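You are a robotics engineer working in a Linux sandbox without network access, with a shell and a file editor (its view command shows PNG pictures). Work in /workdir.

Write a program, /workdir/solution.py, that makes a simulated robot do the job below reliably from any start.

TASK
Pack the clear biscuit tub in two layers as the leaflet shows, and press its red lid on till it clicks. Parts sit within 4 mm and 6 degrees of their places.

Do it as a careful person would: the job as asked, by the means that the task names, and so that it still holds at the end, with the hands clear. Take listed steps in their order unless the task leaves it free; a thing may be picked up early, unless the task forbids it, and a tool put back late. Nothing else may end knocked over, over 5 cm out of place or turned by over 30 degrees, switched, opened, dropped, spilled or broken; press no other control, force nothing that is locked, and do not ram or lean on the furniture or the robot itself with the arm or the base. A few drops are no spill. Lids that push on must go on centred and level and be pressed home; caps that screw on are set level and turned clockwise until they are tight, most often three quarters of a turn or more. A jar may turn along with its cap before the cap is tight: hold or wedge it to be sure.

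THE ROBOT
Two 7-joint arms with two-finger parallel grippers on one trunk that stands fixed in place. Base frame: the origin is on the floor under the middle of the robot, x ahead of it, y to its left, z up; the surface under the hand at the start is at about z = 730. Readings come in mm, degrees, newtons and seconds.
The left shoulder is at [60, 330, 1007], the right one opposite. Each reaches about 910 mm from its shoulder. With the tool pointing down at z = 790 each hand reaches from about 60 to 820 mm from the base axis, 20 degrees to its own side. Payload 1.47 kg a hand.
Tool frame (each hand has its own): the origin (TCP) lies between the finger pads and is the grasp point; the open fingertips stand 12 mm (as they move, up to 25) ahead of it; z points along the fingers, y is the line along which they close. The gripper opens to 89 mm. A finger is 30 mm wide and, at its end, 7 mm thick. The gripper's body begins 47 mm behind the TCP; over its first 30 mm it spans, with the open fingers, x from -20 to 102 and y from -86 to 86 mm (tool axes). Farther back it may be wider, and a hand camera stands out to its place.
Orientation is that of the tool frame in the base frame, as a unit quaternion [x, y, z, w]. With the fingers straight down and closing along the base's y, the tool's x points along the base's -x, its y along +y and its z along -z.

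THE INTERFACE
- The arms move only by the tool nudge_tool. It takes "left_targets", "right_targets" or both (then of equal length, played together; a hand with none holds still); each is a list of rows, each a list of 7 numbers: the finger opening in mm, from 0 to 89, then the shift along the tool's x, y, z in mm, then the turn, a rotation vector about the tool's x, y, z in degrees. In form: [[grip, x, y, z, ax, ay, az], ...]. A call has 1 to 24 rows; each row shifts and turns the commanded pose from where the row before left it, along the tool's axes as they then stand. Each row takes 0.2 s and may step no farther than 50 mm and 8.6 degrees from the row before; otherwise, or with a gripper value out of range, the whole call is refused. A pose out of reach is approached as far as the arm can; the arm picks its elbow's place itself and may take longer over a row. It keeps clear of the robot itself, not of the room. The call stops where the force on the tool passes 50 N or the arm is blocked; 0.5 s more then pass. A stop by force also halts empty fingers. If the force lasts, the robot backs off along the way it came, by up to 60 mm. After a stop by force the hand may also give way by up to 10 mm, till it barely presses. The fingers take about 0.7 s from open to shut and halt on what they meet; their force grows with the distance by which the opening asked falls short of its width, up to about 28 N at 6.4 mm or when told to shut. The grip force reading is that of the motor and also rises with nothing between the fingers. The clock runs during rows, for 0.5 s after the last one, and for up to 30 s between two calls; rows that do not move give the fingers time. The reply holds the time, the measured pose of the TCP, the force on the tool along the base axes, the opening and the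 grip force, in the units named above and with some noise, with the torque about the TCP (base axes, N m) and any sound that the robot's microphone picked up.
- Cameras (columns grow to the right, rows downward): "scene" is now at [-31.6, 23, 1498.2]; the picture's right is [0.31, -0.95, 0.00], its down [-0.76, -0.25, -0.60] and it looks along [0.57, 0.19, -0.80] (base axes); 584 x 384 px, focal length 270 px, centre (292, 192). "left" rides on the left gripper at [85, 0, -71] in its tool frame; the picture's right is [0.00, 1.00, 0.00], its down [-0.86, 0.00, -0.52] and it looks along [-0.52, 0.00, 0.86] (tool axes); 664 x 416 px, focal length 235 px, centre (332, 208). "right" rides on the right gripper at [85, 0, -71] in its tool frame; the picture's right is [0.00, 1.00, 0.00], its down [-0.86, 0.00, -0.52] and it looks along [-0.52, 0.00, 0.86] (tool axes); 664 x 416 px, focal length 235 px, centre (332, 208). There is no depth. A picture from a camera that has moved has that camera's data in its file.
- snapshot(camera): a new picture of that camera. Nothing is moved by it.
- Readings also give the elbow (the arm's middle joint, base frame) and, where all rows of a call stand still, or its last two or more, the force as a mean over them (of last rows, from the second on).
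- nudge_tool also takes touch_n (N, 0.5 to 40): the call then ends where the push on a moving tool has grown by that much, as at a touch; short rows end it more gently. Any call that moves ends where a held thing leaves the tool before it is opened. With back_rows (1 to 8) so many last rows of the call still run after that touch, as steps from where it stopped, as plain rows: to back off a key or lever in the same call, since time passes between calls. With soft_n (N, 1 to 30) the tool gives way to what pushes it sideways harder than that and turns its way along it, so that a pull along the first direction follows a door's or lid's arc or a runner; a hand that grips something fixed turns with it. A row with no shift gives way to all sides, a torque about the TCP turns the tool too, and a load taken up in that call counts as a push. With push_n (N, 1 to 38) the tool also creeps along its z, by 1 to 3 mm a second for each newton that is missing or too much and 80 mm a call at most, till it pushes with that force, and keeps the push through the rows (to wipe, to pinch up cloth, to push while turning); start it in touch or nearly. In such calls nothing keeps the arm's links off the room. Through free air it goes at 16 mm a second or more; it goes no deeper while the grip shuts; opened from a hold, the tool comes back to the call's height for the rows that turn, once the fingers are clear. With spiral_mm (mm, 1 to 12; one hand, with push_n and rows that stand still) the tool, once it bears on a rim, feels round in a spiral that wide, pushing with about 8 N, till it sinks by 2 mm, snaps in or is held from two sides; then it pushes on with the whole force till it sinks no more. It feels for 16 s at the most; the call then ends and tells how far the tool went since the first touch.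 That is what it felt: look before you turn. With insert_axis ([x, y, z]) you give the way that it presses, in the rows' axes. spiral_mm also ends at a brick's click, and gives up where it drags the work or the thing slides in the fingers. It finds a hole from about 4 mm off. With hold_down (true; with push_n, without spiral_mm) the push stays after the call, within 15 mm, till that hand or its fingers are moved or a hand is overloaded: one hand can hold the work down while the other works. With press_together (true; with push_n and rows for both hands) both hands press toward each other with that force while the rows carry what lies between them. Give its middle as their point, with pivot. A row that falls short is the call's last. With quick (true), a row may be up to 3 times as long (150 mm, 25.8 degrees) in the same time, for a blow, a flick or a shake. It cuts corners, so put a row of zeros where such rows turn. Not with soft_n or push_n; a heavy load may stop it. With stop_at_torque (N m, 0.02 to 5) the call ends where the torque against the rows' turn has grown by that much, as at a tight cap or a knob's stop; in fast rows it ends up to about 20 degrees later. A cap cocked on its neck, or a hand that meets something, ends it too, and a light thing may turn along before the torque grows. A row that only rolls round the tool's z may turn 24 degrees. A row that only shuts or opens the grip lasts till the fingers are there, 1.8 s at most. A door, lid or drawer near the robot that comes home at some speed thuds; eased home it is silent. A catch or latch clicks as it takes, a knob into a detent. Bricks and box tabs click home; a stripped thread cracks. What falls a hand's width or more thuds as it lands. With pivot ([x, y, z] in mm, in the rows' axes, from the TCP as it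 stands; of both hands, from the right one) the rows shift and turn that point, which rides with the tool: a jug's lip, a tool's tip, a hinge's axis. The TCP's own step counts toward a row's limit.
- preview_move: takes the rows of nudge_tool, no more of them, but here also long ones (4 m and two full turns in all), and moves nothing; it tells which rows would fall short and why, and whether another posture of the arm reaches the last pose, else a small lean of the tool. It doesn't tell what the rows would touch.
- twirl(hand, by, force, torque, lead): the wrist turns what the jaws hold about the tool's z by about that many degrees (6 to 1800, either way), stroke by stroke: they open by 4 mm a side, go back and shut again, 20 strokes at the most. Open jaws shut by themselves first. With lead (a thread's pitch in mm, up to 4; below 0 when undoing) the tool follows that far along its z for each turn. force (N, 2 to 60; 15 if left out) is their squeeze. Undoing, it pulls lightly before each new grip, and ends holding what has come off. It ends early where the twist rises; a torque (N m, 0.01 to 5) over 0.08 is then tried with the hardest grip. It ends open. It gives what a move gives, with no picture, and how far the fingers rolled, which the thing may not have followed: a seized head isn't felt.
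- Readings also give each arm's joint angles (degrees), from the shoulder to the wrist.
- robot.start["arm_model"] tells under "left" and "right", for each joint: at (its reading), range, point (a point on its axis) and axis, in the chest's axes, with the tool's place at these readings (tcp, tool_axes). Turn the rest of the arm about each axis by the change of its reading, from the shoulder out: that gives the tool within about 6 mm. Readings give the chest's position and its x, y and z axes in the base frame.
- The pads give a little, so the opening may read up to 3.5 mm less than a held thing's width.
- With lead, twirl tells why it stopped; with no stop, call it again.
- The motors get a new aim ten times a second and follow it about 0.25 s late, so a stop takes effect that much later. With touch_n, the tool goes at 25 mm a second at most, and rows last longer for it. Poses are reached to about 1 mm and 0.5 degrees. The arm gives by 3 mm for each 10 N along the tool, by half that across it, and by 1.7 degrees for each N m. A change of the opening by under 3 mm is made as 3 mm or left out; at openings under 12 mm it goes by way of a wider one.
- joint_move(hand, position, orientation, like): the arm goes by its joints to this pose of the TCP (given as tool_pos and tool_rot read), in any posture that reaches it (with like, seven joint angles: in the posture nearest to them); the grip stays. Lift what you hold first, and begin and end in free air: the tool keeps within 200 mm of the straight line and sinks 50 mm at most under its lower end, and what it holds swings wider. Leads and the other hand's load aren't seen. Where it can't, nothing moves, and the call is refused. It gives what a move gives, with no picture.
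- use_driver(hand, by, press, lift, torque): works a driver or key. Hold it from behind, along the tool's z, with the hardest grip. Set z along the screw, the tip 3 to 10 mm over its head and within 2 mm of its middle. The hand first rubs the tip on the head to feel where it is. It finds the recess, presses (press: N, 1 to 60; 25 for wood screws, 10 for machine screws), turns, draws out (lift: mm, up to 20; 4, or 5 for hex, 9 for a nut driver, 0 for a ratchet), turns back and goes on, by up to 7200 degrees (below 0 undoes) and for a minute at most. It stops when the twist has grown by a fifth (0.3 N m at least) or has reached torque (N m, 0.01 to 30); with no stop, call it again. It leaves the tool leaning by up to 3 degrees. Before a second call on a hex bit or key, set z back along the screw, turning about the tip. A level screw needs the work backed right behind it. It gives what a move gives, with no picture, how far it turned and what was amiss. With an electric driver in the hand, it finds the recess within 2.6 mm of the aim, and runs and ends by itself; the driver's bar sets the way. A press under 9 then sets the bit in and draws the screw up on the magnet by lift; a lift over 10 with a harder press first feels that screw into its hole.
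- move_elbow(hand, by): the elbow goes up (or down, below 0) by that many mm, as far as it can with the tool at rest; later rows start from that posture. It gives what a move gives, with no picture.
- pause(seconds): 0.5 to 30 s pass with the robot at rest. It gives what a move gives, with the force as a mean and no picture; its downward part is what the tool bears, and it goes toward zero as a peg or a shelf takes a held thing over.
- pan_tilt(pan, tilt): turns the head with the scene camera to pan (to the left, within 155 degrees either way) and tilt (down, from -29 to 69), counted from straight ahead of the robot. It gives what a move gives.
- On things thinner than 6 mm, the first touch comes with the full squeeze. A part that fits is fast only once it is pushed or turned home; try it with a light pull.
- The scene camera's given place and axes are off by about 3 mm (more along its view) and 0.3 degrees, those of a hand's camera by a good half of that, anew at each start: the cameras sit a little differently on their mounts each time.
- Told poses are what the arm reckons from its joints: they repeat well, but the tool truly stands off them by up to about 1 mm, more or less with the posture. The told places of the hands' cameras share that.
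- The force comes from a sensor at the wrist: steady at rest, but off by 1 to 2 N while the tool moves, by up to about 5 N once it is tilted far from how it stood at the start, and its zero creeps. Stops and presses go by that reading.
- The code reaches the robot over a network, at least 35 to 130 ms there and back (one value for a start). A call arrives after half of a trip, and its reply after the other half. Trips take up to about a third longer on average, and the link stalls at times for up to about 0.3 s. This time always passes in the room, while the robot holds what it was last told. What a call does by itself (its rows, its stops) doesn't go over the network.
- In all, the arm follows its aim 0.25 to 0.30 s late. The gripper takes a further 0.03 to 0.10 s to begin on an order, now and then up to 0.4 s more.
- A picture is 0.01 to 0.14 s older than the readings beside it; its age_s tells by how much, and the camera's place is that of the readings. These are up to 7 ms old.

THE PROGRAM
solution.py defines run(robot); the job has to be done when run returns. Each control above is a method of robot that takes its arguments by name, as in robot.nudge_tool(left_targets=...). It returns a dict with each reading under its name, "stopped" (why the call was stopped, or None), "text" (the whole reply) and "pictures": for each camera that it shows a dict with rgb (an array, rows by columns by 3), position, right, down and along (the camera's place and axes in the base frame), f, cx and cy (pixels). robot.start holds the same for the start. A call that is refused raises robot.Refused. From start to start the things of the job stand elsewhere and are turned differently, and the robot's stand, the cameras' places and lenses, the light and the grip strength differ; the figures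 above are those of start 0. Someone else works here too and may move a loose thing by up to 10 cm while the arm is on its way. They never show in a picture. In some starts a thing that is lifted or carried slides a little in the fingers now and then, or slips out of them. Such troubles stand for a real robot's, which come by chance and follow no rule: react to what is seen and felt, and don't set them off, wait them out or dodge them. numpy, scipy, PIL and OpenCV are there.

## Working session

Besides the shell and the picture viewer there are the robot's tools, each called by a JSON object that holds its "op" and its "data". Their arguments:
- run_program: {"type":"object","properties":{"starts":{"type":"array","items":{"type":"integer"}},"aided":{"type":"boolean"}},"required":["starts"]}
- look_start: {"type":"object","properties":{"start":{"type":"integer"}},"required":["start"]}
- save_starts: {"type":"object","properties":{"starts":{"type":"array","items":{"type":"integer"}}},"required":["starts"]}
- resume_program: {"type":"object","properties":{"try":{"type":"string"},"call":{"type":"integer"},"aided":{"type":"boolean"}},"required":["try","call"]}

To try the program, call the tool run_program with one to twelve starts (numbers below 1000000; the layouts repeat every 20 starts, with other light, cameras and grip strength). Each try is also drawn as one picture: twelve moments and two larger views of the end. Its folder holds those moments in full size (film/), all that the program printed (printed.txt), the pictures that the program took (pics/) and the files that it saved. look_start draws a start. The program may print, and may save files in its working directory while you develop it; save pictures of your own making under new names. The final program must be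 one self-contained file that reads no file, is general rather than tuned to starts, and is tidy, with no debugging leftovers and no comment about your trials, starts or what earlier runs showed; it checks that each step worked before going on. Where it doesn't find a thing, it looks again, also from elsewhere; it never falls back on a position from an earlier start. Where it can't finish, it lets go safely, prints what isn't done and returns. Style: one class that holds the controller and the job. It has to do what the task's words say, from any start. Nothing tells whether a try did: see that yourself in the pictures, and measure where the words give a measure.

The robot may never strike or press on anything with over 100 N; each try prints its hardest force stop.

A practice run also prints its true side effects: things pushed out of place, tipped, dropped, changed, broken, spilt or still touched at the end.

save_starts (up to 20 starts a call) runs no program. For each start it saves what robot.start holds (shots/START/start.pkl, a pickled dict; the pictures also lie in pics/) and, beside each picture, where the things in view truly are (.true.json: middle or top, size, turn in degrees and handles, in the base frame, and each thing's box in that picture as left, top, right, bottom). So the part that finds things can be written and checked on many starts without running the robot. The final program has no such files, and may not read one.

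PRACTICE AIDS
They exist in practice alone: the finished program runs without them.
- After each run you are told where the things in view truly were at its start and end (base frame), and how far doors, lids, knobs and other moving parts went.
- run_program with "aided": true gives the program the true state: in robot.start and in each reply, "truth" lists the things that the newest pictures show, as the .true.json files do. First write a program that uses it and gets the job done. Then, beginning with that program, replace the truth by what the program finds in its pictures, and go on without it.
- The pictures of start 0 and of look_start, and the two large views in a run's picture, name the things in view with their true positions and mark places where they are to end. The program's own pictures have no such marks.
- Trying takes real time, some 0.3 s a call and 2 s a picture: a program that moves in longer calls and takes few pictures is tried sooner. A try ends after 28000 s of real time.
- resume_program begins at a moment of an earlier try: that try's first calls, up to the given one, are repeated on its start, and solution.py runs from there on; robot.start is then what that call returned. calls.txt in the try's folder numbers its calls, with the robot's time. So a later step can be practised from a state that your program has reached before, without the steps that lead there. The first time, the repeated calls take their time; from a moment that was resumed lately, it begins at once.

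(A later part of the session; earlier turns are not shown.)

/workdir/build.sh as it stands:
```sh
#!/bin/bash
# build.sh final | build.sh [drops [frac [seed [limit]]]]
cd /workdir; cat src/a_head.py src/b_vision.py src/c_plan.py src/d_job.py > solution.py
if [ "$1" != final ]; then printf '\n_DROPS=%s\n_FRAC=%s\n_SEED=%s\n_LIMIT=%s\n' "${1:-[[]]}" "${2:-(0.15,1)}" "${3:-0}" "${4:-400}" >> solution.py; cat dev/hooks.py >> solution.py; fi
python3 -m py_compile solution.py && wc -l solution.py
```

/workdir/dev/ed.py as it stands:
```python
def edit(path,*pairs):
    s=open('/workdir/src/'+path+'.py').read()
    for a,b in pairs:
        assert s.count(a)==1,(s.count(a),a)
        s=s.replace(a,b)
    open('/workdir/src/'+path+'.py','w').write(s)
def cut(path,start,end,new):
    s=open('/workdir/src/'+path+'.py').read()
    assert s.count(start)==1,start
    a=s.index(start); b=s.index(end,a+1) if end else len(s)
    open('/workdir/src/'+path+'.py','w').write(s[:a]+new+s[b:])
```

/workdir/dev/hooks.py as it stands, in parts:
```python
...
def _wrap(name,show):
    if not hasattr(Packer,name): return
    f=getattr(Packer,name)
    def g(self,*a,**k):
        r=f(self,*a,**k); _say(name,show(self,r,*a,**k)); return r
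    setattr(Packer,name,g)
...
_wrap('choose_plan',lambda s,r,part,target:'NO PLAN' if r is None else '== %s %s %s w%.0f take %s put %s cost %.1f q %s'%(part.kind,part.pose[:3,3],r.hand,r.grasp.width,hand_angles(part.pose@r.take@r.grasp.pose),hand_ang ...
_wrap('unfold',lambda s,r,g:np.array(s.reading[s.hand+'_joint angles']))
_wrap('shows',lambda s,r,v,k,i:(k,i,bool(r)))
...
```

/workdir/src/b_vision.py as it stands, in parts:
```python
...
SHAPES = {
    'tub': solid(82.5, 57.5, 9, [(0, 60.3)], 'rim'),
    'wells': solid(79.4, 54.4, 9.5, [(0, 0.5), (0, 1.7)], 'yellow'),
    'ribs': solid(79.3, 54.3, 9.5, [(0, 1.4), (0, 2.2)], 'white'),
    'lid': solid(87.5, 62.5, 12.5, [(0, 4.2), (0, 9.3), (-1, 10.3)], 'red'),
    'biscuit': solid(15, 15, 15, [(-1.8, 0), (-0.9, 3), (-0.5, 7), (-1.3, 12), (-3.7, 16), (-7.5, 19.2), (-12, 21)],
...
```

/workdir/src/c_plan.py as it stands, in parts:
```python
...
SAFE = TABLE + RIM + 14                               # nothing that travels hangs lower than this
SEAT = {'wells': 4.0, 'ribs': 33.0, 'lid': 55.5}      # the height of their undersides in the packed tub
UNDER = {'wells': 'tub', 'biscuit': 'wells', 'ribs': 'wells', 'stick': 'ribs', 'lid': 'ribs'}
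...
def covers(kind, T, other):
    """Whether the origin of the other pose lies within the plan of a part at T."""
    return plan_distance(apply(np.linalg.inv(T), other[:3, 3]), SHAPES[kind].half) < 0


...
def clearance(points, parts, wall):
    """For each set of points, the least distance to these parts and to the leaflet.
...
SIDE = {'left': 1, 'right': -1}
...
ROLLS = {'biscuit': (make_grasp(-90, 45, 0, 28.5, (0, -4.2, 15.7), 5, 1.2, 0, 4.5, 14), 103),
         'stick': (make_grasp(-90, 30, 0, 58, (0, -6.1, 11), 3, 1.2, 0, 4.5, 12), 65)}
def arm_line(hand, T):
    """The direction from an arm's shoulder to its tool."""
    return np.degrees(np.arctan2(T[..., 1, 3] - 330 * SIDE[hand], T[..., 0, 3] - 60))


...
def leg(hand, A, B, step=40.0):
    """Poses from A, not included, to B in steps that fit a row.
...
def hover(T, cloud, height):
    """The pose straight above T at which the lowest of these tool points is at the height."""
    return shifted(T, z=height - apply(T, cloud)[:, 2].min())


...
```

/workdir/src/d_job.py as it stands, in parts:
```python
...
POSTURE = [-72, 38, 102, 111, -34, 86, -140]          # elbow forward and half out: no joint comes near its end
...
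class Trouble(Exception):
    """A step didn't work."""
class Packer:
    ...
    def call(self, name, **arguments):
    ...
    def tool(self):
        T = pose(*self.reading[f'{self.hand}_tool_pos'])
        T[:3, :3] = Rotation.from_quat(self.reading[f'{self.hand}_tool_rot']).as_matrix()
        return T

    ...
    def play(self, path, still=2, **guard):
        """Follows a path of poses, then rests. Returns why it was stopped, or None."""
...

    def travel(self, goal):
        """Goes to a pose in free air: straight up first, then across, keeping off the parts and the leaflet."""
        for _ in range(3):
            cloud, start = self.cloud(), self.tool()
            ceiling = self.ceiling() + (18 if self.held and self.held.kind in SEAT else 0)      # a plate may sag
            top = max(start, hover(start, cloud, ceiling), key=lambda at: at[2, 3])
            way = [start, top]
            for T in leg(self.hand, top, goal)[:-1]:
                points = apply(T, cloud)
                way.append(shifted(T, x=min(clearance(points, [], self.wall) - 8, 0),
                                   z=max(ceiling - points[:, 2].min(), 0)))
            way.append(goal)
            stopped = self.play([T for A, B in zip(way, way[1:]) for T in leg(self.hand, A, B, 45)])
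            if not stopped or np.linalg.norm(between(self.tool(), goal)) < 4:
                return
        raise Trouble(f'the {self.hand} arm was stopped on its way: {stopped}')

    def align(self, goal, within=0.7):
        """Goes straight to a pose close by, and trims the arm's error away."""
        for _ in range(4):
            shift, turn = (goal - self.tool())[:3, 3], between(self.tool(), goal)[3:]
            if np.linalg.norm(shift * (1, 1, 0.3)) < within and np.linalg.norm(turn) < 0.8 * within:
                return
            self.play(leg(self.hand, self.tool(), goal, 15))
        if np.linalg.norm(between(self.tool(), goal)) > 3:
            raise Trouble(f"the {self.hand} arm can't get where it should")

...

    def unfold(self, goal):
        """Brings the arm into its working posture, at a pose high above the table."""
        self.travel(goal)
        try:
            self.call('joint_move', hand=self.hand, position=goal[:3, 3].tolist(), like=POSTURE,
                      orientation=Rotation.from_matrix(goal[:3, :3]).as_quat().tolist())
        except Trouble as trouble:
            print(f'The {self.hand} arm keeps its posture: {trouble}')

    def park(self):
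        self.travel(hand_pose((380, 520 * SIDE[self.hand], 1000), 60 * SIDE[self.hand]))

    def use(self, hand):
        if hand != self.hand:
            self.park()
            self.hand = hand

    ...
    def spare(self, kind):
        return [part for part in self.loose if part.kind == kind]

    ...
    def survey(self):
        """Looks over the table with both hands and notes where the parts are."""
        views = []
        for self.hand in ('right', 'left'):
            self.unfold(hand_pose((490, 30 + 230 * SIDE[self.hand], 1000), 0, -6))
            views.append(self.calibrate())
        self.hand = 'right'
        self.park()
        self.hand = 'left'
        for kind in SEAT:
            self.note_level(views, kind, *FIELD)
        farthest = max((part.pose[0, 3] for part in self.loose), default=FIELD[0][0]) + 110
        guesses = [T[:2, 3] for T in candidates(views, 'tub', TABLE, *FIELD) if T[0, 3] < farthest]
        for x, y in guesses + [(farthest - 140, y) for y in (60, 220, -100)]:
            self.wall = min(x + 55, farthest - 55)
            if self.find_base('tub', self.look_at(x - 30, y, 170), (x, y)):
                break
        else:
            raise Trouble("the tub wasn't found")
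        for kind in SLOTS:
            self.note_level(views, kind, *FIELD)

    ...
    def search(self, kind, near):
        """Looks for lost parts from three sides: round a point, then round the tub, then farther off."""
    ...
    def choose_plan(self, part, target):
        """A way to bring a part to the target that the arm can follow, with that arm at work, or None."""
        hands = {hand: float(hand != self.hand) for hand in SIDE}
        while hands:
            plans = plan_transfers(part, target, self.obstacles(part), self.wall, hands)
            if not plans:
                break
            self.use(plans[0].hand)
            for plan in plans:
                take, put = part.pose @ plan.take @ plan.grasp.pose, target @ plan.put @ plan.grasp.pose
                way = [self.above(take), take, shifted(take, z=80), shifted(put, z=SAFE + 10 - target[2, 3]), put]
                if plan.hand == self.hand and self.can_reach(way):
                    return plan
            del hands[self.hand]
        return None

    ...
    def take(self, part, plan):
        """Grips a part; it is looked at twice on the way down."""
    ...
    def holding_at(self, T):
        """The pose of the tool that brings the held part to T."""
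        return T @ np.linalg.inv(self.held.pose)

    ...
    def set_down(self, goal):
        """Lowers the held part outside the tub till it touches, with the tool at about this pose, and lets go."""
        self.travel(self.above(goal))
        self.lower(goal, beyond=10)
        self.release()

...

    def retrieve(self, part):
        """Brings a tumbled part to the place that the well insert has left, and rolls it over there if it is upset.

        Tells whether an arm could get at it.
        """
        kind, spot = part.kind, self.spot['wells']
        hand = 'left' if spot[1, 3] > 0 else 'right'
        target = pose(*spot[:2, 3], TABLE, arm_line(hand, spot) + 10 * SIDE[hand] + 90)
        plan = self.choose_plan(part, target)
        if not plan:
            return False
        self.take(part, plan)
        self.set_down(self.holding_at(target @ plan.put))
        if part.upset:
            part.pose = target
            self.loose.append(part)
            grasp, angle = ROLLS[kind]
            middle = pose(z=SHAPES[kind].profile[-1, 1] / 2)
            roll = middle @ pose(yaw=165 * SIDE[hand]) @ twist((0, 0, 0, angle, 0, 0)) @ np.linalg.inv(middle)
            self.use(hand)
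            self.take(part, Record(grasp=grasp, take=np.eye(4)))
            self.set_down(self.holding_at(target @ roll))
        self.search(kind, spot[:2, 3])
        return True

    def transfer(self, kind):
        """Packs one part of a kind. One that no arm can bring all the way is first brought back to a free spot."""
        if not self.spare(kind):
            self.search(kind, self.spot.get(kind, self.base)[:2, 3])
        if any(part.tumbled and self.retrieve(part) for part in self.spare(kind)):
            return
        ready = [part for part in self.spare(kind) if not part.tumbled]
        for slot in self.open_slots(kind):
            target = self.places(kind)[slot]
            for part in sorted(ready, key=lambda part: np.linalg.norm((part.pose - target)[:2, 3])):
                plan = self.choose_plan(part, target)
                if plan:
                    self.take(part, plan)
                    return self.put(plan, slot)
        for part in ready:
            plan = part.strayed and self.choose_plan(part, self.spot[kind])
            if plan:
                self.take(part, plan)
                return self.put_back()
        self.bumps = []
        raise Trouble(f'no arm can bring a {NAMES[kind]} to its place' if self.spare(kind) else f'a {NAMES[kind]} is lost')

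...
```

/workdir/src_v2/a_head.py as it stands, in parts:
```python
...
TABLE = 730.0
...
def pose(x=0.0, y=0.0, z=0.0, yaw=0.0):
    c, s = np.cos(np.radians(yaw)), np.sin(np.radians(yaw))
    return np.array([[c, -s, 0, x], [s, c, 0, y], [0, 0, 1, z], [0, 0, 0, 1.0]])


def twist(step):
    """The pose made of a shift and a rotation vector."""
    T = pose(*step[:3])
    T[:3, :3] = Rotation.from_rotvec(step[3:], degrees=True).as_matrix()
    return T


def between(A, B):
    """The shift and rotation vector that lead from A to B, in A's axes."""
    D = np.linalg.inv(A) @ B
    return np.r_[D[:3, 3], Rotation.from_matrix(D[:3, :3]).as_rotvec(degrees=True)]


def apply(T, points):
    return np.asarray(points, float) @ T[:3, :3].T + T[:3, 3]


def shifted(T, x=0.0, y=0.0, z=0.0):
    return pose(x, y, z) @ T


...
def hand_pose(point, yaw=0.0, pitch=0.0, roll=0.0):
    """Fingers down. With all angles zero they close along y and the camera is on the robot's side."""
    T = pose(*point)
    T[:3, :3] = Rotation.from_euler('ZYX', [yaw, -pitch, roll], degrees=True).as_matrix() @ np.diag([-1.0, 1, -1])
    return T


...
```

```bash
cd /workdir && python3 - <<'EOF'
exec(open('/workdir/dev/ed.py').read())
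cut('d_job','    def travel(self, goal):','    def align(','''    def way_to(self, goal):
        """The path to a pose in free air: straight up first, then across, keeping off the parts and the leaflet."""
        cloud, start = self.cloud(), self.tool()
        ceiling = self.ceiling() + (SAG if self.held and self.held.kind in SEAT else 0)
        way = [start, max(start, hover(start, cloud, ceiling), key=lambda T: T[2, 3])]
        for T in leg(self.hand, way[1], goal)[:-1]:
            points = apply(T, cloud)
            way.append(shifted(T, x=min(clearance(points, [], self.wall) - 8, 0), z=max(ceiling - points[:, 2].min(), 0)))
        return [T for A, B in zip(way, way[1:] + [goal]) for T in leg(self.hand, A, B, 45)]

    def travel(self, goal):
        """Goes to a pose in free air. An arm that doesn't get there tries again, at last from its working posture."""
        for attempt in range(3):
            if attempt == 2:
                self.unfold()
            stopped = self.play(self.way_to(goal))
            if np.linalg.norm(between(self.tool(), goal)) < (4 if stopped else 10):
                return
        raise Trouble(f"the {self.hand} arm doesn't get through: {stopped or 'it falls short'}")

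''')
cut('d_job','    def unfold(self, goal):','    def park(','''    def unfold(self):
        """Brings the arm into its working posture, high above its side of the table."""
        goal = hand_pose((490, 30 + 230 * SIDE[self.hand], 1000), 0, -6)
        self.play(self.way_to(goal))
        try:
            self.call('joint_move', hand=self.hand, position=goal[:3, 3].tolist(), like=POSTURE,
                      orientation=Rotation.from_matrix(goal[:3, :3]).as_quat().tolist())
        except Trouble as trouble:
            print(f'The {self.hand} arm keeps its posture: {trouble}')

''')
cut('d_job','    def retrieve(self, part):','    def transfer(','''    def roll_over(self, part):
        """Takes an upset part with the hand leaning one way, and sets it down again with the hand leaning the other."""
        grasp, angle = ROLLS[part.kind]
        middle = pose(z=SHAPES[part.kind].profile[-1, 1] / 2)
        roll = middle @ pose(yaw=90 * SIDE[self.hand]) @ twist((0, 0, 0, angle, 0, 0)) @ np.linalg.inv(middle)
        self.take(part, Record(grasp=grasp, take=np.eye(4)))
        self.set_down(self.holding_at(part.pose @ roll))
        self.unfold()

    def retrieve(self, part):
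        """Brings a tumbled part to the place that the well insert has left, and rolls it over there if it is upset.

        Tells whether an arm could get at it.
        """
        kind, spot = part.kind, self.spot['wells']
        hand = 'left' if spot[1, 3] > 0 else 'right'
        yaw = arm_line(hand, spot) + 10 * SIDE[hand] + 90          # its top then faces that arm
        target = pose(*spot[:2, 3], TABLE, yaw)
        plan = self.choose_plan(part, target)
        if not plan:
            return False
        self.take(part, plan)
        self.set_down(self.holding_at(target @ plan.put))
        self.search(kind, spot[:2, 3])
        for found in self.spare(kind):
            if found.upset and covers('wells', spot, found.pose):
                found.pose = pose(*found.pose[:2, 3], TABLE, yaw)
                self.use(hand)
                self.roll_over(found)
                self.search(kind, spot[:2, 3])
        return True

''')
edit('d_job',("            self.unfold(hand_pose((490, 30 + 230 * SIDE[self.hand], 1000), 0, -6))\n","            self.unfold()\n"),
("            del hands[self.hand]\n","            self.unfold()\n            del hands[self.hand]\n"))
edit('c_plan',("SEAT = {","SAG = 18.0                                            # plates travel this much higher, as they may sag in the fingers\nSEAT = {"))
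s=open('/workdir/dev/hooks.py').read()
s=s.replace("_wrap('unfold',lambda s,r,g:","_wrap('unfold',lambda s,r:")
open('/workdir/dev/hooks.py','w').write(s)
EOF
./build.sh "[['biscuit','stick']]" "(0.3,1)" 1 190; grep -B3 -A3 "NO PLAN" runs/02[67]_*/dev.log | cut -c1-200
```

```text
1472 solution.py
runs/027_start306/dev.log-57   snap 16 l [637.9 120.7 834.7] [40.8  9.7  5.1]
runs/027_start306/dev.log-57     fit wells 1 [623.2  70.1 733.9] y-78.8 t0.0 sh 0.95/0.93 vis 0.78 dbt 0.11 
runs/027_start306/dev.log-57 shows ('biscuit', 0, True)
runs/027_start306/dev.log:57 choose_plan NO PLAN
runs/027_start306/dev.log-58 can_reach True
runs/027_start306/dev.log-58 choose_plan == biscuit [ 519.5 -192.3  733.8] left w28 take [-20.  10.  -5.] put [-18.8  10.   -5. ] cost 8.7 q [-12  48  50  86 -50  70 -88]
runs/027_start306/dev.log-60   snap 17 l [ 516.7 -188.8  834.3] [-19.8  10.4  -5. ]
```

{"op": "run_program", "data": {"starts": [1,2,8,11,12,13,15,18], "aided": true}}

```text
start 1: the program ran to its end; ended at 404 s after 268 calls; force stops 0; side effects: none; picture: runs/029_start1/film.png
truly, at the start (base frame, mm): biscuit tub middle [563.0, 7.0, 761.0], turned -94.0 degrees; well insert middle [451.0, 213.0, 744.0], turned 72.0 degrees; ribbed insert middle [607.0, 212.0, 741.0], turned 85.0 degrees; pineapple biscuit middle [470.0, -209.0, 745.0], turned 90.0 degrees; pineapple biscuit middle [470.0, -268.0, 745.0], turned 130.0 degrees; pineapple biscuit middle [471.0, -327.0, 745.0], turned 170.0 degrees; pineapple biscuit middle [411.0, -209.0, 745.0], turned -150.0 degrees; pineapple biscuit middle [411.0, -268.0, 745.0], turned -110.0 degrees; pineapple biscuit middle [412.0, -327.0, 745.0], turned -70.0 degrees; cheese stick middle [428.0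, 53.0, 741.0], turned -84.0 degrees; cheese stick middle [429.0, 6.0, 741.0], turned -93.0 degrees; cheese stick middle [429.0, -41.0, 741.0], turned -86.0 degrees; cheese stick middle [430.0, -88.0, 741.0], turned -95.0 degrees; tub lid middle [586.0, -254.0, 747.0], turned -88.0 degrees; biscuit sheet middle [441.0, -268.0, 734.0], turned -90.0 degrees; cheese stick sheet middle [429.0, -18.0, 734.0], turned -89.0 degrees
truly, at the end (base frame, mm): biscuit tub middle [563.0, 8.0, 761.0], turned -94.0 degrees; well insert middle [564.0, 6.0, 748.0], turned 86.0 degrees; ribbed insert middle [564.0, 7.0, 774.0], turned 86.0 degrees; cheese stick middle [569.0, 62.0, 773.0], turned -94.0 degrees; cheese stick middle [566.0, 30.0, 773.0], turned -94.0 degrees; cheese stick middle [560.0, -49.0, 773.0], turned -95.0 degrees; cheese stick middle [562.0, -16.0, 773.0], turned -95.0 degrees; tub lid middle [564.0, 8.0, 803.0], turned -94.0 degrees; measuring cup middle [442.0, 532.0, 750.0], turned -102.0 degrees; measuring cup middle [315.0, 533.0, 750.0], turned -96.0 degrees; measuring cup middle [359.0, 437.0, 750.0], turned -84.0 degrees; measuring cup middle [487.0, 435.0, 750.0], turned -90.0 degrees; barrel cap middle [500.0, -535.0, 737.0], turned 90.0 degrees; six-sided end ring middle [435.0, -630.0, 738.0], turned -90.0 degrees; measuring cup middle [563.0, 540.0, 750.0], turned -78.0 degrees; plunger knob middle [522.0, -630.0, 744.0], turned 90.0 degrees
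T 104 Trouble: the pineapple biscuit slipped out of the fingers.
T 218 Trouble: the cheese stick slipped out of the fingers.
The tub is packed and its lid has clicked.
calls 268 pics 70 real 309 robot 403.6 click True

start 2: the program ran to its end; ended at 527 s after 334 calls; force stops 0; side effects: none; picture: runs/029_start2/film.png
truly, at the start (base frame, mm): biscuit tub middle [627.0, 113.0, 761.0], turned 93.0 degrees; well insert middle [484.0, 310.0, 744.0], turned -92.0 degrees; ribbed insert middle [637.0, 340.0, 741.0], turned -104.0 degrees; pineapple biscuit middle [542.0, -80.0, 745.0], turned 88.0 degrees; pineapple biscuit middle [540.0, -139.0, 745.0], turned 128.0 degrees; pineapple biscuit middle [539.0, -198.0, 745.0], turned 168.0 degrees; pineapple biscuit middle [483.0, -78.0, 745.0], turned -152.0 degrees; pineapple biscuit middle [482.0, -137.0, 745.0], turned -112.0 degrees; pineapple biscuit middle [480.0, -196.0, 745.0], turned -72.0 degrees; cheese stick middle [488.0, 178.0, 741.0], turned -81.0 degrees; cheese stick middle [491.0, 131.0, 741.0], turned -90.0 degrees; cheese stick middle [494.0, 85.0, 741.0], turned -83.0 degrees; cheese stick middle [497.0, 38.0, 741.0], turned -92.0 degrees; tub lid middle [660.0, -105.0, 747.0], turned -90.0 degrees; biscuit sheet middle [511.0, -138.0, 734.0], turned -92.0 degrees; cheese stick sheet middle [493.0, 108.0, 734.0], turned -86.0 degrees
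truly, at the end (base frame, mm): biscuit tub middle [627.0, 113.0, 761.0], turned 93.0 degrees; well insert middle [627.0, 113.0, 748.0], turned -87.0 degrees; ribbed insert middle [627.0, 113.0, 774.0], turned 93.0 degrees; cheese stick middle [624.0, 168.0, 773.0], turned -87.0 degrees; cheese stick middle [625.0, 136.0, 773.0], turned -86.0 degrees; cheese stick middle [628.0, 89.0, 773.0], turned 93.0 degrees; cheese stick middle [630.0, 56.0, 773.0], turned -87.0 degrees; tub lid middle [627.0, 113.0, 803.0], turned -87.0 degrees; measuring cup middle [409.0, 587.0, 750.0], turned -84.0 degrees; chilled dough roll middle [487.0, -595.0, 759.0], turned 90.0 degrees; six-sided end ring middle [485.0, -480.0, 738.0], turned -90.0 degrees; measuring cup middle [537.0, 585.0, 750.0], turned -90.0 degrees; saucer middle [487.0, -595.0, 736.0], turned 90.0 degrees; measuring cup middle [365.0, 683.0, 750.0], turned -96.0 degrees; measuring cup middle [492.0, 682.0, 750.0], turned -102.0 degrees; plunger knob middle [572.0, -480.0, 744.0], turned 90.0 degrees
T 55 Trouble: the pineapple biscuit slipped out of the fingers.
T 64 Trouble: the pineapple biscuit isn't where it was.
T 224 Trouble: the cheese stick slipped out of the fingers.
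T 252 Trouble: the cheese stick slipped out of the fingers.
The tub is packed and its lid has clicked.
calls 334 pics 89 real 397 robot 527.4 click True

start 8: the program ran to its end; ended at 614 s after 358 calls; force stops 0; side effects: none; picture: runs/029_start8/film.png
truly, at the start (base frame, mm): biscuit tub middle [608.0, 157.0, 761.0], turned -91.0 degrees; well insert middle [450.0, 358.0, 744.0], turned -82.0 degrees; ribbed insert middle [603.0, 437.0, 741.0], turned 76.0 degrees; pineapple biscuit middle [488.0, -75.0, 745.0], turned 84.0 degrees; pineapple biscuit middle [482.0, -134.0, 745.0], turned 124.0 degrees; pineapple biscuit middle [477.0, -193.0, 745.0], turned 164.0 degrees; pineapple biscuit middle [430.0, -70.0, 745.0], turned -156.0 degrees; pineapple biscuit middle [424.0, -128.0, 745.0], turned -116.0 degrees; pineapple biscuit middle [418.0, -187.0, 745.0], turned -76.0 degrees; cheese stick middle [458.0, 184.0, 741.0], turned -99.0 degrees; cheese stick middle [447.0, 139.0, 741.0], turned -108.0 degrees; cheese stick middle [436.0, 93.0, 741.0], turned -101.0 degrees; cheese stick middle [424.0, 47.0, 741.0], turned -110.0 degrees; tub lid middle [610.0, -105.0, 747.0], turned -90.0 degrees; biscuit sheet middle [453.0, -131.0, 734.0], turned -96.0 degrees; barrel cap middle [500.0, -385.0, 737.0], turned 90.0 degrees
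truly, at the end (base frame, mm): biscuit tub middle [609.0, 161.0, 761.0], turned -90.0 degrees; well insert middle [610.0, 161.0, 748.0], turned -90.0 degrees; ribbed insert middle [609.0, 162.0, 774.0], turned -90.0 degrees; tub lid middle [609.0, 161.0, 803.0], turned -90.0 degrees; chilled dough roll middle [437.0, -595.0, 759.0], turned 90.0 degrees; measuring cup middle [359.0, 587.0, 750.0], turned -84.0 degrees; six-sided end ring middle [435.0, -480.0, 738.0], turned -90.0 degrees; measuring cup middle [487.0, 585.0, 750.0], turned -90.0 degrees; saucer middle [437.0, -595.0, 736.0], turned 90.0 degrees; plunger knob middle [522.0, -480.0, 744.0], turned 90.0 degrees; measuring cup middle [442.0, 682.0, 750.0], turned -102.0 degrees; measuring cup middle [315.0, 683.0, 750.0], turned -96.0 degrees; barrel cap middle [500.0, -385.0, 737.0], turned 90.0 degrees; press barrel middle [600.0, -395.0, 780.0], turned 90.0 degrees; plunger middle [600.0, -480.0, 776.0], turned 90.0 degrees; measuring cup middle [563.0, 690.0, 750.0], turned -78.0 degrees
T 73 Trouble: the pineapple biscuit slipped out of the fingers.
T 218 Trouble: the ribbed insert slipped out of the fingers.
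T 290 Trouble: the cheese stick slipped out of the fingers.
The tub is packed and its lid has clicked.
calls 358 pics 87 real 431 robot 613.7 click True

start 11: the program ran to its end; ended at 500 s after 330 calls; force stops 0; side effects: none; picture: runs/029_start11/film.png
truly, at the start (base frame, mm): biscuit tub middle [747.0, 185.0, 761.0], turned -95.0 degrees; well insert middle [574.0, 391.0, 744.0], turned -89.0 degrees; ribbed insert middle [761.0, 411.0, 741.0], turned -92.0 degrees; pineapple biscuit middle [644.0, 12.0, 745.0], turned 88.0 degrees; pineapple biscuit middle [642.0, -47.0, 745.0], turned 128.0 degrees; pineapple biscuit middle [640.0, -106.0, 745.0], turned 168.0 degrees; pineapple biscuit middle [585.0, 14.0, 745.0], turned -152.0 degrees; pineapple biscuit middle [583.0, -45.0, 745.0], turned -112.0 degrees; pineapple biscuit middle [581.0, -104.0, 745.0], turned -72.0 degrees; cheese stick middle [608.0, 249.0, 741.0], turned -86.0 degrees; cheese stick middle [608.0, 202.0, 741.0], turned -95.0 degrees; cheese stick middle [607.0, 155.0, 741.0], turned -88.0 degrees; cheese stick middle [607.0, 108.0, 741.0], turned -97.0 degrees; tub lid middle [760.0, -55.0, 747.0], turned -90.0 degrees; cheese stick sheet middle [607.0, 178.0, 734.0], turned -91.0 degrees; measuring cup middle [509.0, 637.0, 750.0], turned -84.0 degrees
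truly, at the end (base frame, mm): biscuit tub middle [745.0, 184.0, 761.0], turned -94.0 degrees; well insert middle [744.0, 185.0, 748.0], turned 86.0 degrees; ribbed insert middle [746.0, 182.0, 774.0], turned -94.0 degrees; tub lid middle [745.0, 184.0, 803.0], turned -94.0 degrees; measuring cup middle [509.0, 637.0, 750.0], turned -84.0 degrees; chilled dough roll middle [587.0, -545.0, 759.0], turned 90.0 degrees; saucer middle [587.0, -545.0, 736.0], turned 90.0 degrees; six-sided end ring middle [585.0, -430.0, 738.0], turned -90.0 degrees; measuring cup middle [637.0, 635.0, 750.0], turned -90.0 degrees; measuring cup middle [592.0, 732.0, 750.0], turned -102.0 degrees; plunger knob middle [672.0, -430.0, 744.0], turned 90.0 degrees; barrel cap middle [650.0, -335.0, 737.0], turned 90.0 degrees; press stand middle [715.0, -610.0, 749.0], turned -90.0 degrees
T 82 Trouble: the pineapple biscuit slipped out of the fingers.
T 260 Trouble: the cheese stick slipped out of the fingers.
The tub is packed and its lid has clicked.
calls 330 pics 78 real 368 robot 499.9 click True

start 12: the program ran to its end; ended at 496 s after 319 calls; force stops 0; side effects: none; picture: runs/029_start12/film.png
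truly, at the start (base frame, mm): biscuit tub middle [734.0, 189.0, 761.0], turned -80.0 degrees; well insert middle [578.0, 434.0, 744.0], turned 107.0 degrees; ribbed insert middle [730.0, 403.0, 741.0], turned -95.0 degrees; pineapple biscuit middle [624.0, -27.0, 745.0], turned 92.0 degrees; pineapple biscuit middle [627.0, -86.0, 745.0], turned 132.0 degrees; pineapple biscuit middle [629.0, -145.0, 745.0], turned 172.0 degrees; pineapple biscuit middle [566.0, -29.0, 745.0], turned -148.0 degrees; pineapple biscuit middle [568.0, -88.0, 745.0], turned -108.0 degrees; pineapple biscuit middle [570.0, -147.0, 745.0], turned -68.0 degrees; cheese stick middle [576.0, 223.0, 741.0], turned -85.0 degrees; cheese stick middle [576.0, 176.0, 741.0], turned -94.0 degrees; cheese stick middle [576.0, 129.0, 741.0], turned -87.0 degrees; cheese stick middle [577.0, 82.0, 741.0], turned -96.0 degrees; tub lid middle [752.0, -44.0, 747.0], turned -93.0 degrees; biscuit sheet middle [597.0, -87.0, 734.0], turned -88.0 degrees; cheese stick sheet middle [576.0, 152.0, 734.0], turned -90.0 degrees
truly, at the end (base frame, mm): biscuit tub middle [736.0, 189.0, 761.0], turned -81.0 degrees; well insert middle [737.0, 189.0, 748.0], turned 99.0 degrees; ribbed insert middle [736.0, 188.0, 774.0], turned 100.0 degrees; tub lid middle [737.0, 189.0, 803.0], turned -81.0 degrees; measuring cup middle [510.0, 637.0, 750.0], turned -84.0 degrees; chilled dough roll middle [587.0, -545.0, 759.0], turned 90.0 degrees; measuring cup middle [465.0, 733.0, 750.0], turned -96.0 degrees; saucer middle [587.0, -545.0, 736.0], turned 90.0 degrees; six-sided end ring middle [585.0, -430.0, 738.0], turned -90.0 degrees; measuring cup middle [637.0, 635.0, 750.0], turned -90.0 degrees; measuring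 cup middle [592.0, 732.0, 750.0], turned -102.0 degrees; plunger knob middle [672.0, -430.0, 744.0], turned 90.0 degrees; barrel cap middle [650.0, -335.0, 737.0], turned 90.0 degrees; press stand middle [715.0, -610.0, 749.0], turned -90.0 degrees
T 87 Trouble: the pineapple biscuit slipped out of the fingers.
T 211 Trouble: the cheese stick slipped out of the fingers.
The tub is packed and its lid has clicked.
calls 319 pics 76 real 374 robot 496.2 click True

start 13: the program ran to its end; ended at 543 s after 369 calls; force stops 0; side effects: none; picture: runs/029_start13/film.png
truly, at the start (base frame, mm): biscuit tub middle [752.0, 153.0, 761.0], turned 94.0 degrees; well insert middle [612.0, 410.0, 744.0], turned -92.0 degrees; ribbed insert middle [754.0, 381.0, 741.0], turned -92.0 degrees; pineapple biscuit middle [636.0, -13.0, 745.0], turned 85.0 degrees; pineapple biscuit middle [630.0, -71.0, 745.0], turned 125.0 degrees; pineapple biscuit middle [625.0, -130.0, 745.0], turned 165.0 degrees; pineapple biscuit middle [577.0, -7.0, 745.0], turned -155.0 degrees; pineapple biscuit middle [572.0, -66.0, 745.0], turned -115.0 degrees; pineapple biscuit middle [567.0, -125.0, 745.0], turned -75.0 degrees; cheese stick middle [581.0, 240.0, 741.0], turned -78.0 degrees; cheese stick middle [587.0, 193.0, 741.0], turned -87.0 degrees; cheese stick middle [592.0, 147.0, 741.0], turned -80.0 degrees; cheese stick middle [598.0, 100.0, 741.0], turned -89.0 degrees; tub lid middle [760.0, -55.0, 747.0], turned -90.0 degrees; biscuit sheet middle [601.0, -69.0, 734.0], turned -95.0 degrees; cheese stick sheet middle [590.0, 170.0, 734.0], turned -83.0 degrees
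truly, at the end (base frame, mm): biscuit tub middle [753.0, 150.0, 761.0], turned 93.0 degrees; well insert middle [754.0, 149.0, 748.0], turned 93.0 degrees; ribbed insert middle [752.0, 151.0, 774.0], turned -86.0 degrees; tub lid middle [753.0, 150.0, 803.0], turned -87.0 degrees; measuring cup middle [510.0, 637.0, 750.0], turned -84.0 degrees; chilled dough roll middle [587.0, -545.0, 759.0], turned 90.0 degrees; saucer middle [587.0, -545.0, 736.0], turned 90.0 degrees; measuring cup middle [465.0, 733.0, 750.0], turned -96.0 degrees; six-sided end ring middle [585.0, -430.0, 738.0], turned -90.0 degrees; measuring cup middle [637.0, 635.0, 750.0], turned -90.0 degrees; measuring cup middle [592.0, 732.0, 750.0], turned -102.0 degrees; plunger knob middle [672.0, -430.0, 744.0], turned 90.0 degrees; barrel cap middle [650.0, -335.0, 737.0], turned 90.0 degrees; press stand middle [715.0, -610.0, 749.0], turned -90.0 degrees
T 50 Trouble: the pineapple biscuit isn't where it was.
T 104 Trouble: the pineapple biscuit slipped out of the fingers.
T 196 Trouble: the cheese stick slipped out of the fingers.
T 253 Trouble: the cheese stick catches above its place.
The tub is packed and its lid has clicked.
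calls 369 pics 86 real 409 robot 543.0 click True

start 15: the program ran to its end; ended at 434 s after 284 calls; force stops 0; side effects: none; picture: runs/029_start15/film.png
truly, at the start (base frame, mm): biscuit tub middle [575.0, 63.0, 761.0], turned -86.0 degrees; well insert middle [443.0, 260.0, 744.0], turned -100.0 degrees; ribbed insert middle [591.0, 306.0, 741.0], turned -93.0 degrees; pineapple biscuit middle [475.0, -138.0, 745.0], turned 87.0 degrees; pineapple biscuit middle [472.0, -197.0, 745.0], turned 127.0 degrees; pineapple biscuit middle [469.0, -256.0, 745.0], turned 167.0 degrees; pineapple biscuit middle [416.0, -135.0, 745.0], turned -153.0 degrees; pineapple biscuit middle [413.0, -194.0, 745.0], turned -113.0 degrees; pineapple biscuit middle [410.0, -253.0, 745.0], turned -73.0 degrees; cheese stick middle [450.0, 93.0, 741.0], turned -87.0 degrees; cheese stick middle [448.0, 46.0, 741.0], turned -96.0 degrees; cheese stick middle [446.0, -1.0, 741.0], turned -89.0 degrees; cheese stick middle [444.0, -48.0, 741.0], turned -98.0 degrees; tub lid middle [596.0, -145.0, 747.0], turned -92.0 degrees; press barrel middle [600.0, -445.0, 780.0], turned 90.0 degrees; biscuit sheet middle [442.0, -196.0, 734.0], turned -93.0 degrees
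truly, at the end (base frame, mm): biscuit tub middle [575.0, 64.0, 761.0], turned -86.0 degrees; well insert middle [576.0, 63.0, 748.0], turned -86.0 degrees; ribbed insert middle [576.0, 63.0, 774.0], turned -87.0 degrees; cheese stick middle [573.0, 118.0, 773.0], turned -87.0 degrees; cheese stick middle [574.0, 86.0, 773.0], turned -87.0 degrees; cheese stick middle [579.0, 6.0, 773.0], turned -87.0 degrees; cheese stick middle [577.0, 40.0, 773.0], turned 93.0 degrees; tub lid middle [575.0, 64.0, 803.0], turned -86.0 degrees; measuring cup middle [359.0, 537.0, 750.0], turned -84.0 degrees; six-sided end ring middle [435.0, -530.0, 738.0], turned -90.0 degrees; measuring cup middle [487.0, 535.0, 750.0], turned -90.0 degrees; chilled dough roll middle [437.0, -645.0, 759.0], turned 90.0 degrees; measuring cup middle [442.0, 632.0, 750.0], turned -102.0 degrees; plunger knob middle [522.0, -530.0, 744.0], turned 90.0 degrees; measuring cup middle [315.0, 633.0, 750.0], turned -96.0 degrees; barrel cap middle [500.0, -435.0, 737.0], turned 90.0 degrees
T 19 Trouble: the well insert slipped out of the fingers.
T 55 Trouble: the pineapple biscuit slipped out of the fingers.
T 236 Trouble: the cheese stick slipped out of the fingers.
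The tub is packed and its lid has clicked.
calls 284 pics 75 real 325 robot 433.7 click True

start 18: the program ran to its end; ended at 255 s after 137 calls; force stops 0; side effects: none; picture: runs/029_start18/film.png
truly, at the start (base frame, mm): biscuit tub middle [595.0, 20.0, 761.0], turned -84.0 degrees; well insert middle [436.0, 247.0, 744.0], turned -171.0 degrees; ribbed insert middle [603.0, 212.0, 741.0], turned -93.0 degrees; pineapple biscuit middle [486.0, -136.0, 745.0], turned 88.0 degrees; pineapple biscuit middle [483.0, -195.0, 745.0], turned 128.0 degrees; pineapple biscuit middle [481.0, -254.0, 745.0], turned 168.0 degrees; pineapple biscuit middle [427.0, -134.0, 745.0], turned -152.0 degrees; pineapple biscuit middle [425.0, -192.0, 745.0], turned -112.0 degrees; pineapple biscuit middle [422.0, -251.0, 745.0], turned -72.0 degrees; cheese stick middle [451.0, 97.0, 741.0], turned -86.0 degrees; cheese stick middle [450.0, 50.0, 741.0], turned -95.0 degrees; cheese stick middle [449.0, 3.0, 741.0], turned -88.0 degrees; cheese stick middle [449.0, -44.0, 741.0], turned -97.0 degrees; tub lid middle [603.0, -227.0, 747.0], turned -93.0 degrees; biscuit sheet middle [454.0, -194.0, 734.0], turned -92.0 degrees; cheese stick sheet middle [450.0, 27.0, 734.0], turned -91.0 degrees
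truly, at the end (base frame, mm): biscuit tub middle [595.0, 19.0, 761.0], turned -84.0 degrees; well insert middle [595.0, 18.0, 748.0], turned -84.0 degrees; ribbed insert middle [603.0, 212.0, 741.0], turned -93.0 degrees; pineapple biscuit middle [617.0, 70.0, 748.0], turned 123.0 degrees; pineapple biscuit middle [628.0, -30.0, 748.0], turned 103.0 degrees; pineapple biscuit middle [570.0, -83.0, 741.0], turned -160.0 degrees; pineapple biscuit middle [622.0, 20.0, 748.0], turned -152.0 degrees; pineapple biscuit middle [562.0, 66.0, 748.0], turned -177.0 degrees; pineapple biscuit middle [573.0, -34.0, 748.0], turned -71.0 degrees; cheese stick middle [451.0, 97.0, 741.0], turned -86.0 degrees; cheese stick middle [450.0, 50.0, 741.0], turned -95.0 degrees; cheese stick middle [449.0, 3.0, 741.0], turned -88.0 degrees; cheese stick middle [449.0, -44.0, 741.0], turned -97.0 degrees; tub lid middle [604.0, -228.0, 747.0], turned -93.0 degrees; measuring cup middle [359.0, 487.0, 750.0], turned -84.0 degrees; measuring cup middle [442.0, 582.0, 750.0], turned -102.0 degrees
T 100 Trouble: the pineapple biscuit slipped out of the fingers.
T 120 Trouble: no arm can bring a pineapple biscuit to its place.
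T 122 Trouble: no arm can bring a pineapple biscuit to its place.
T 124 Trouble: no arm can bring a pineapple biscuit to its place.
T 126 Trouble: no arm can bring a pineapple biscuit to its place.
T 128 Trouble: no arm can bring a pineapple biscuit to its place.
T 130 Trouble: no arm can bring a pineapple biscuit to its place.
T 132 Trouble: no arm can bring a pineapple biscuit to its place.
T 134 Trouble: no arm can bring a pineapple biscuit to its place.
T 136 Trouble: no arm can bring a pineapple biscuit to its place.
T 136 Not done: the pineapple biscuit could not be packed. Not in place: pineapple biscuit, ribbed insert, cheese stick, lid. The lid is not pressed home.
calls 137 pics 41 real 225 robot 255.2 click False
```

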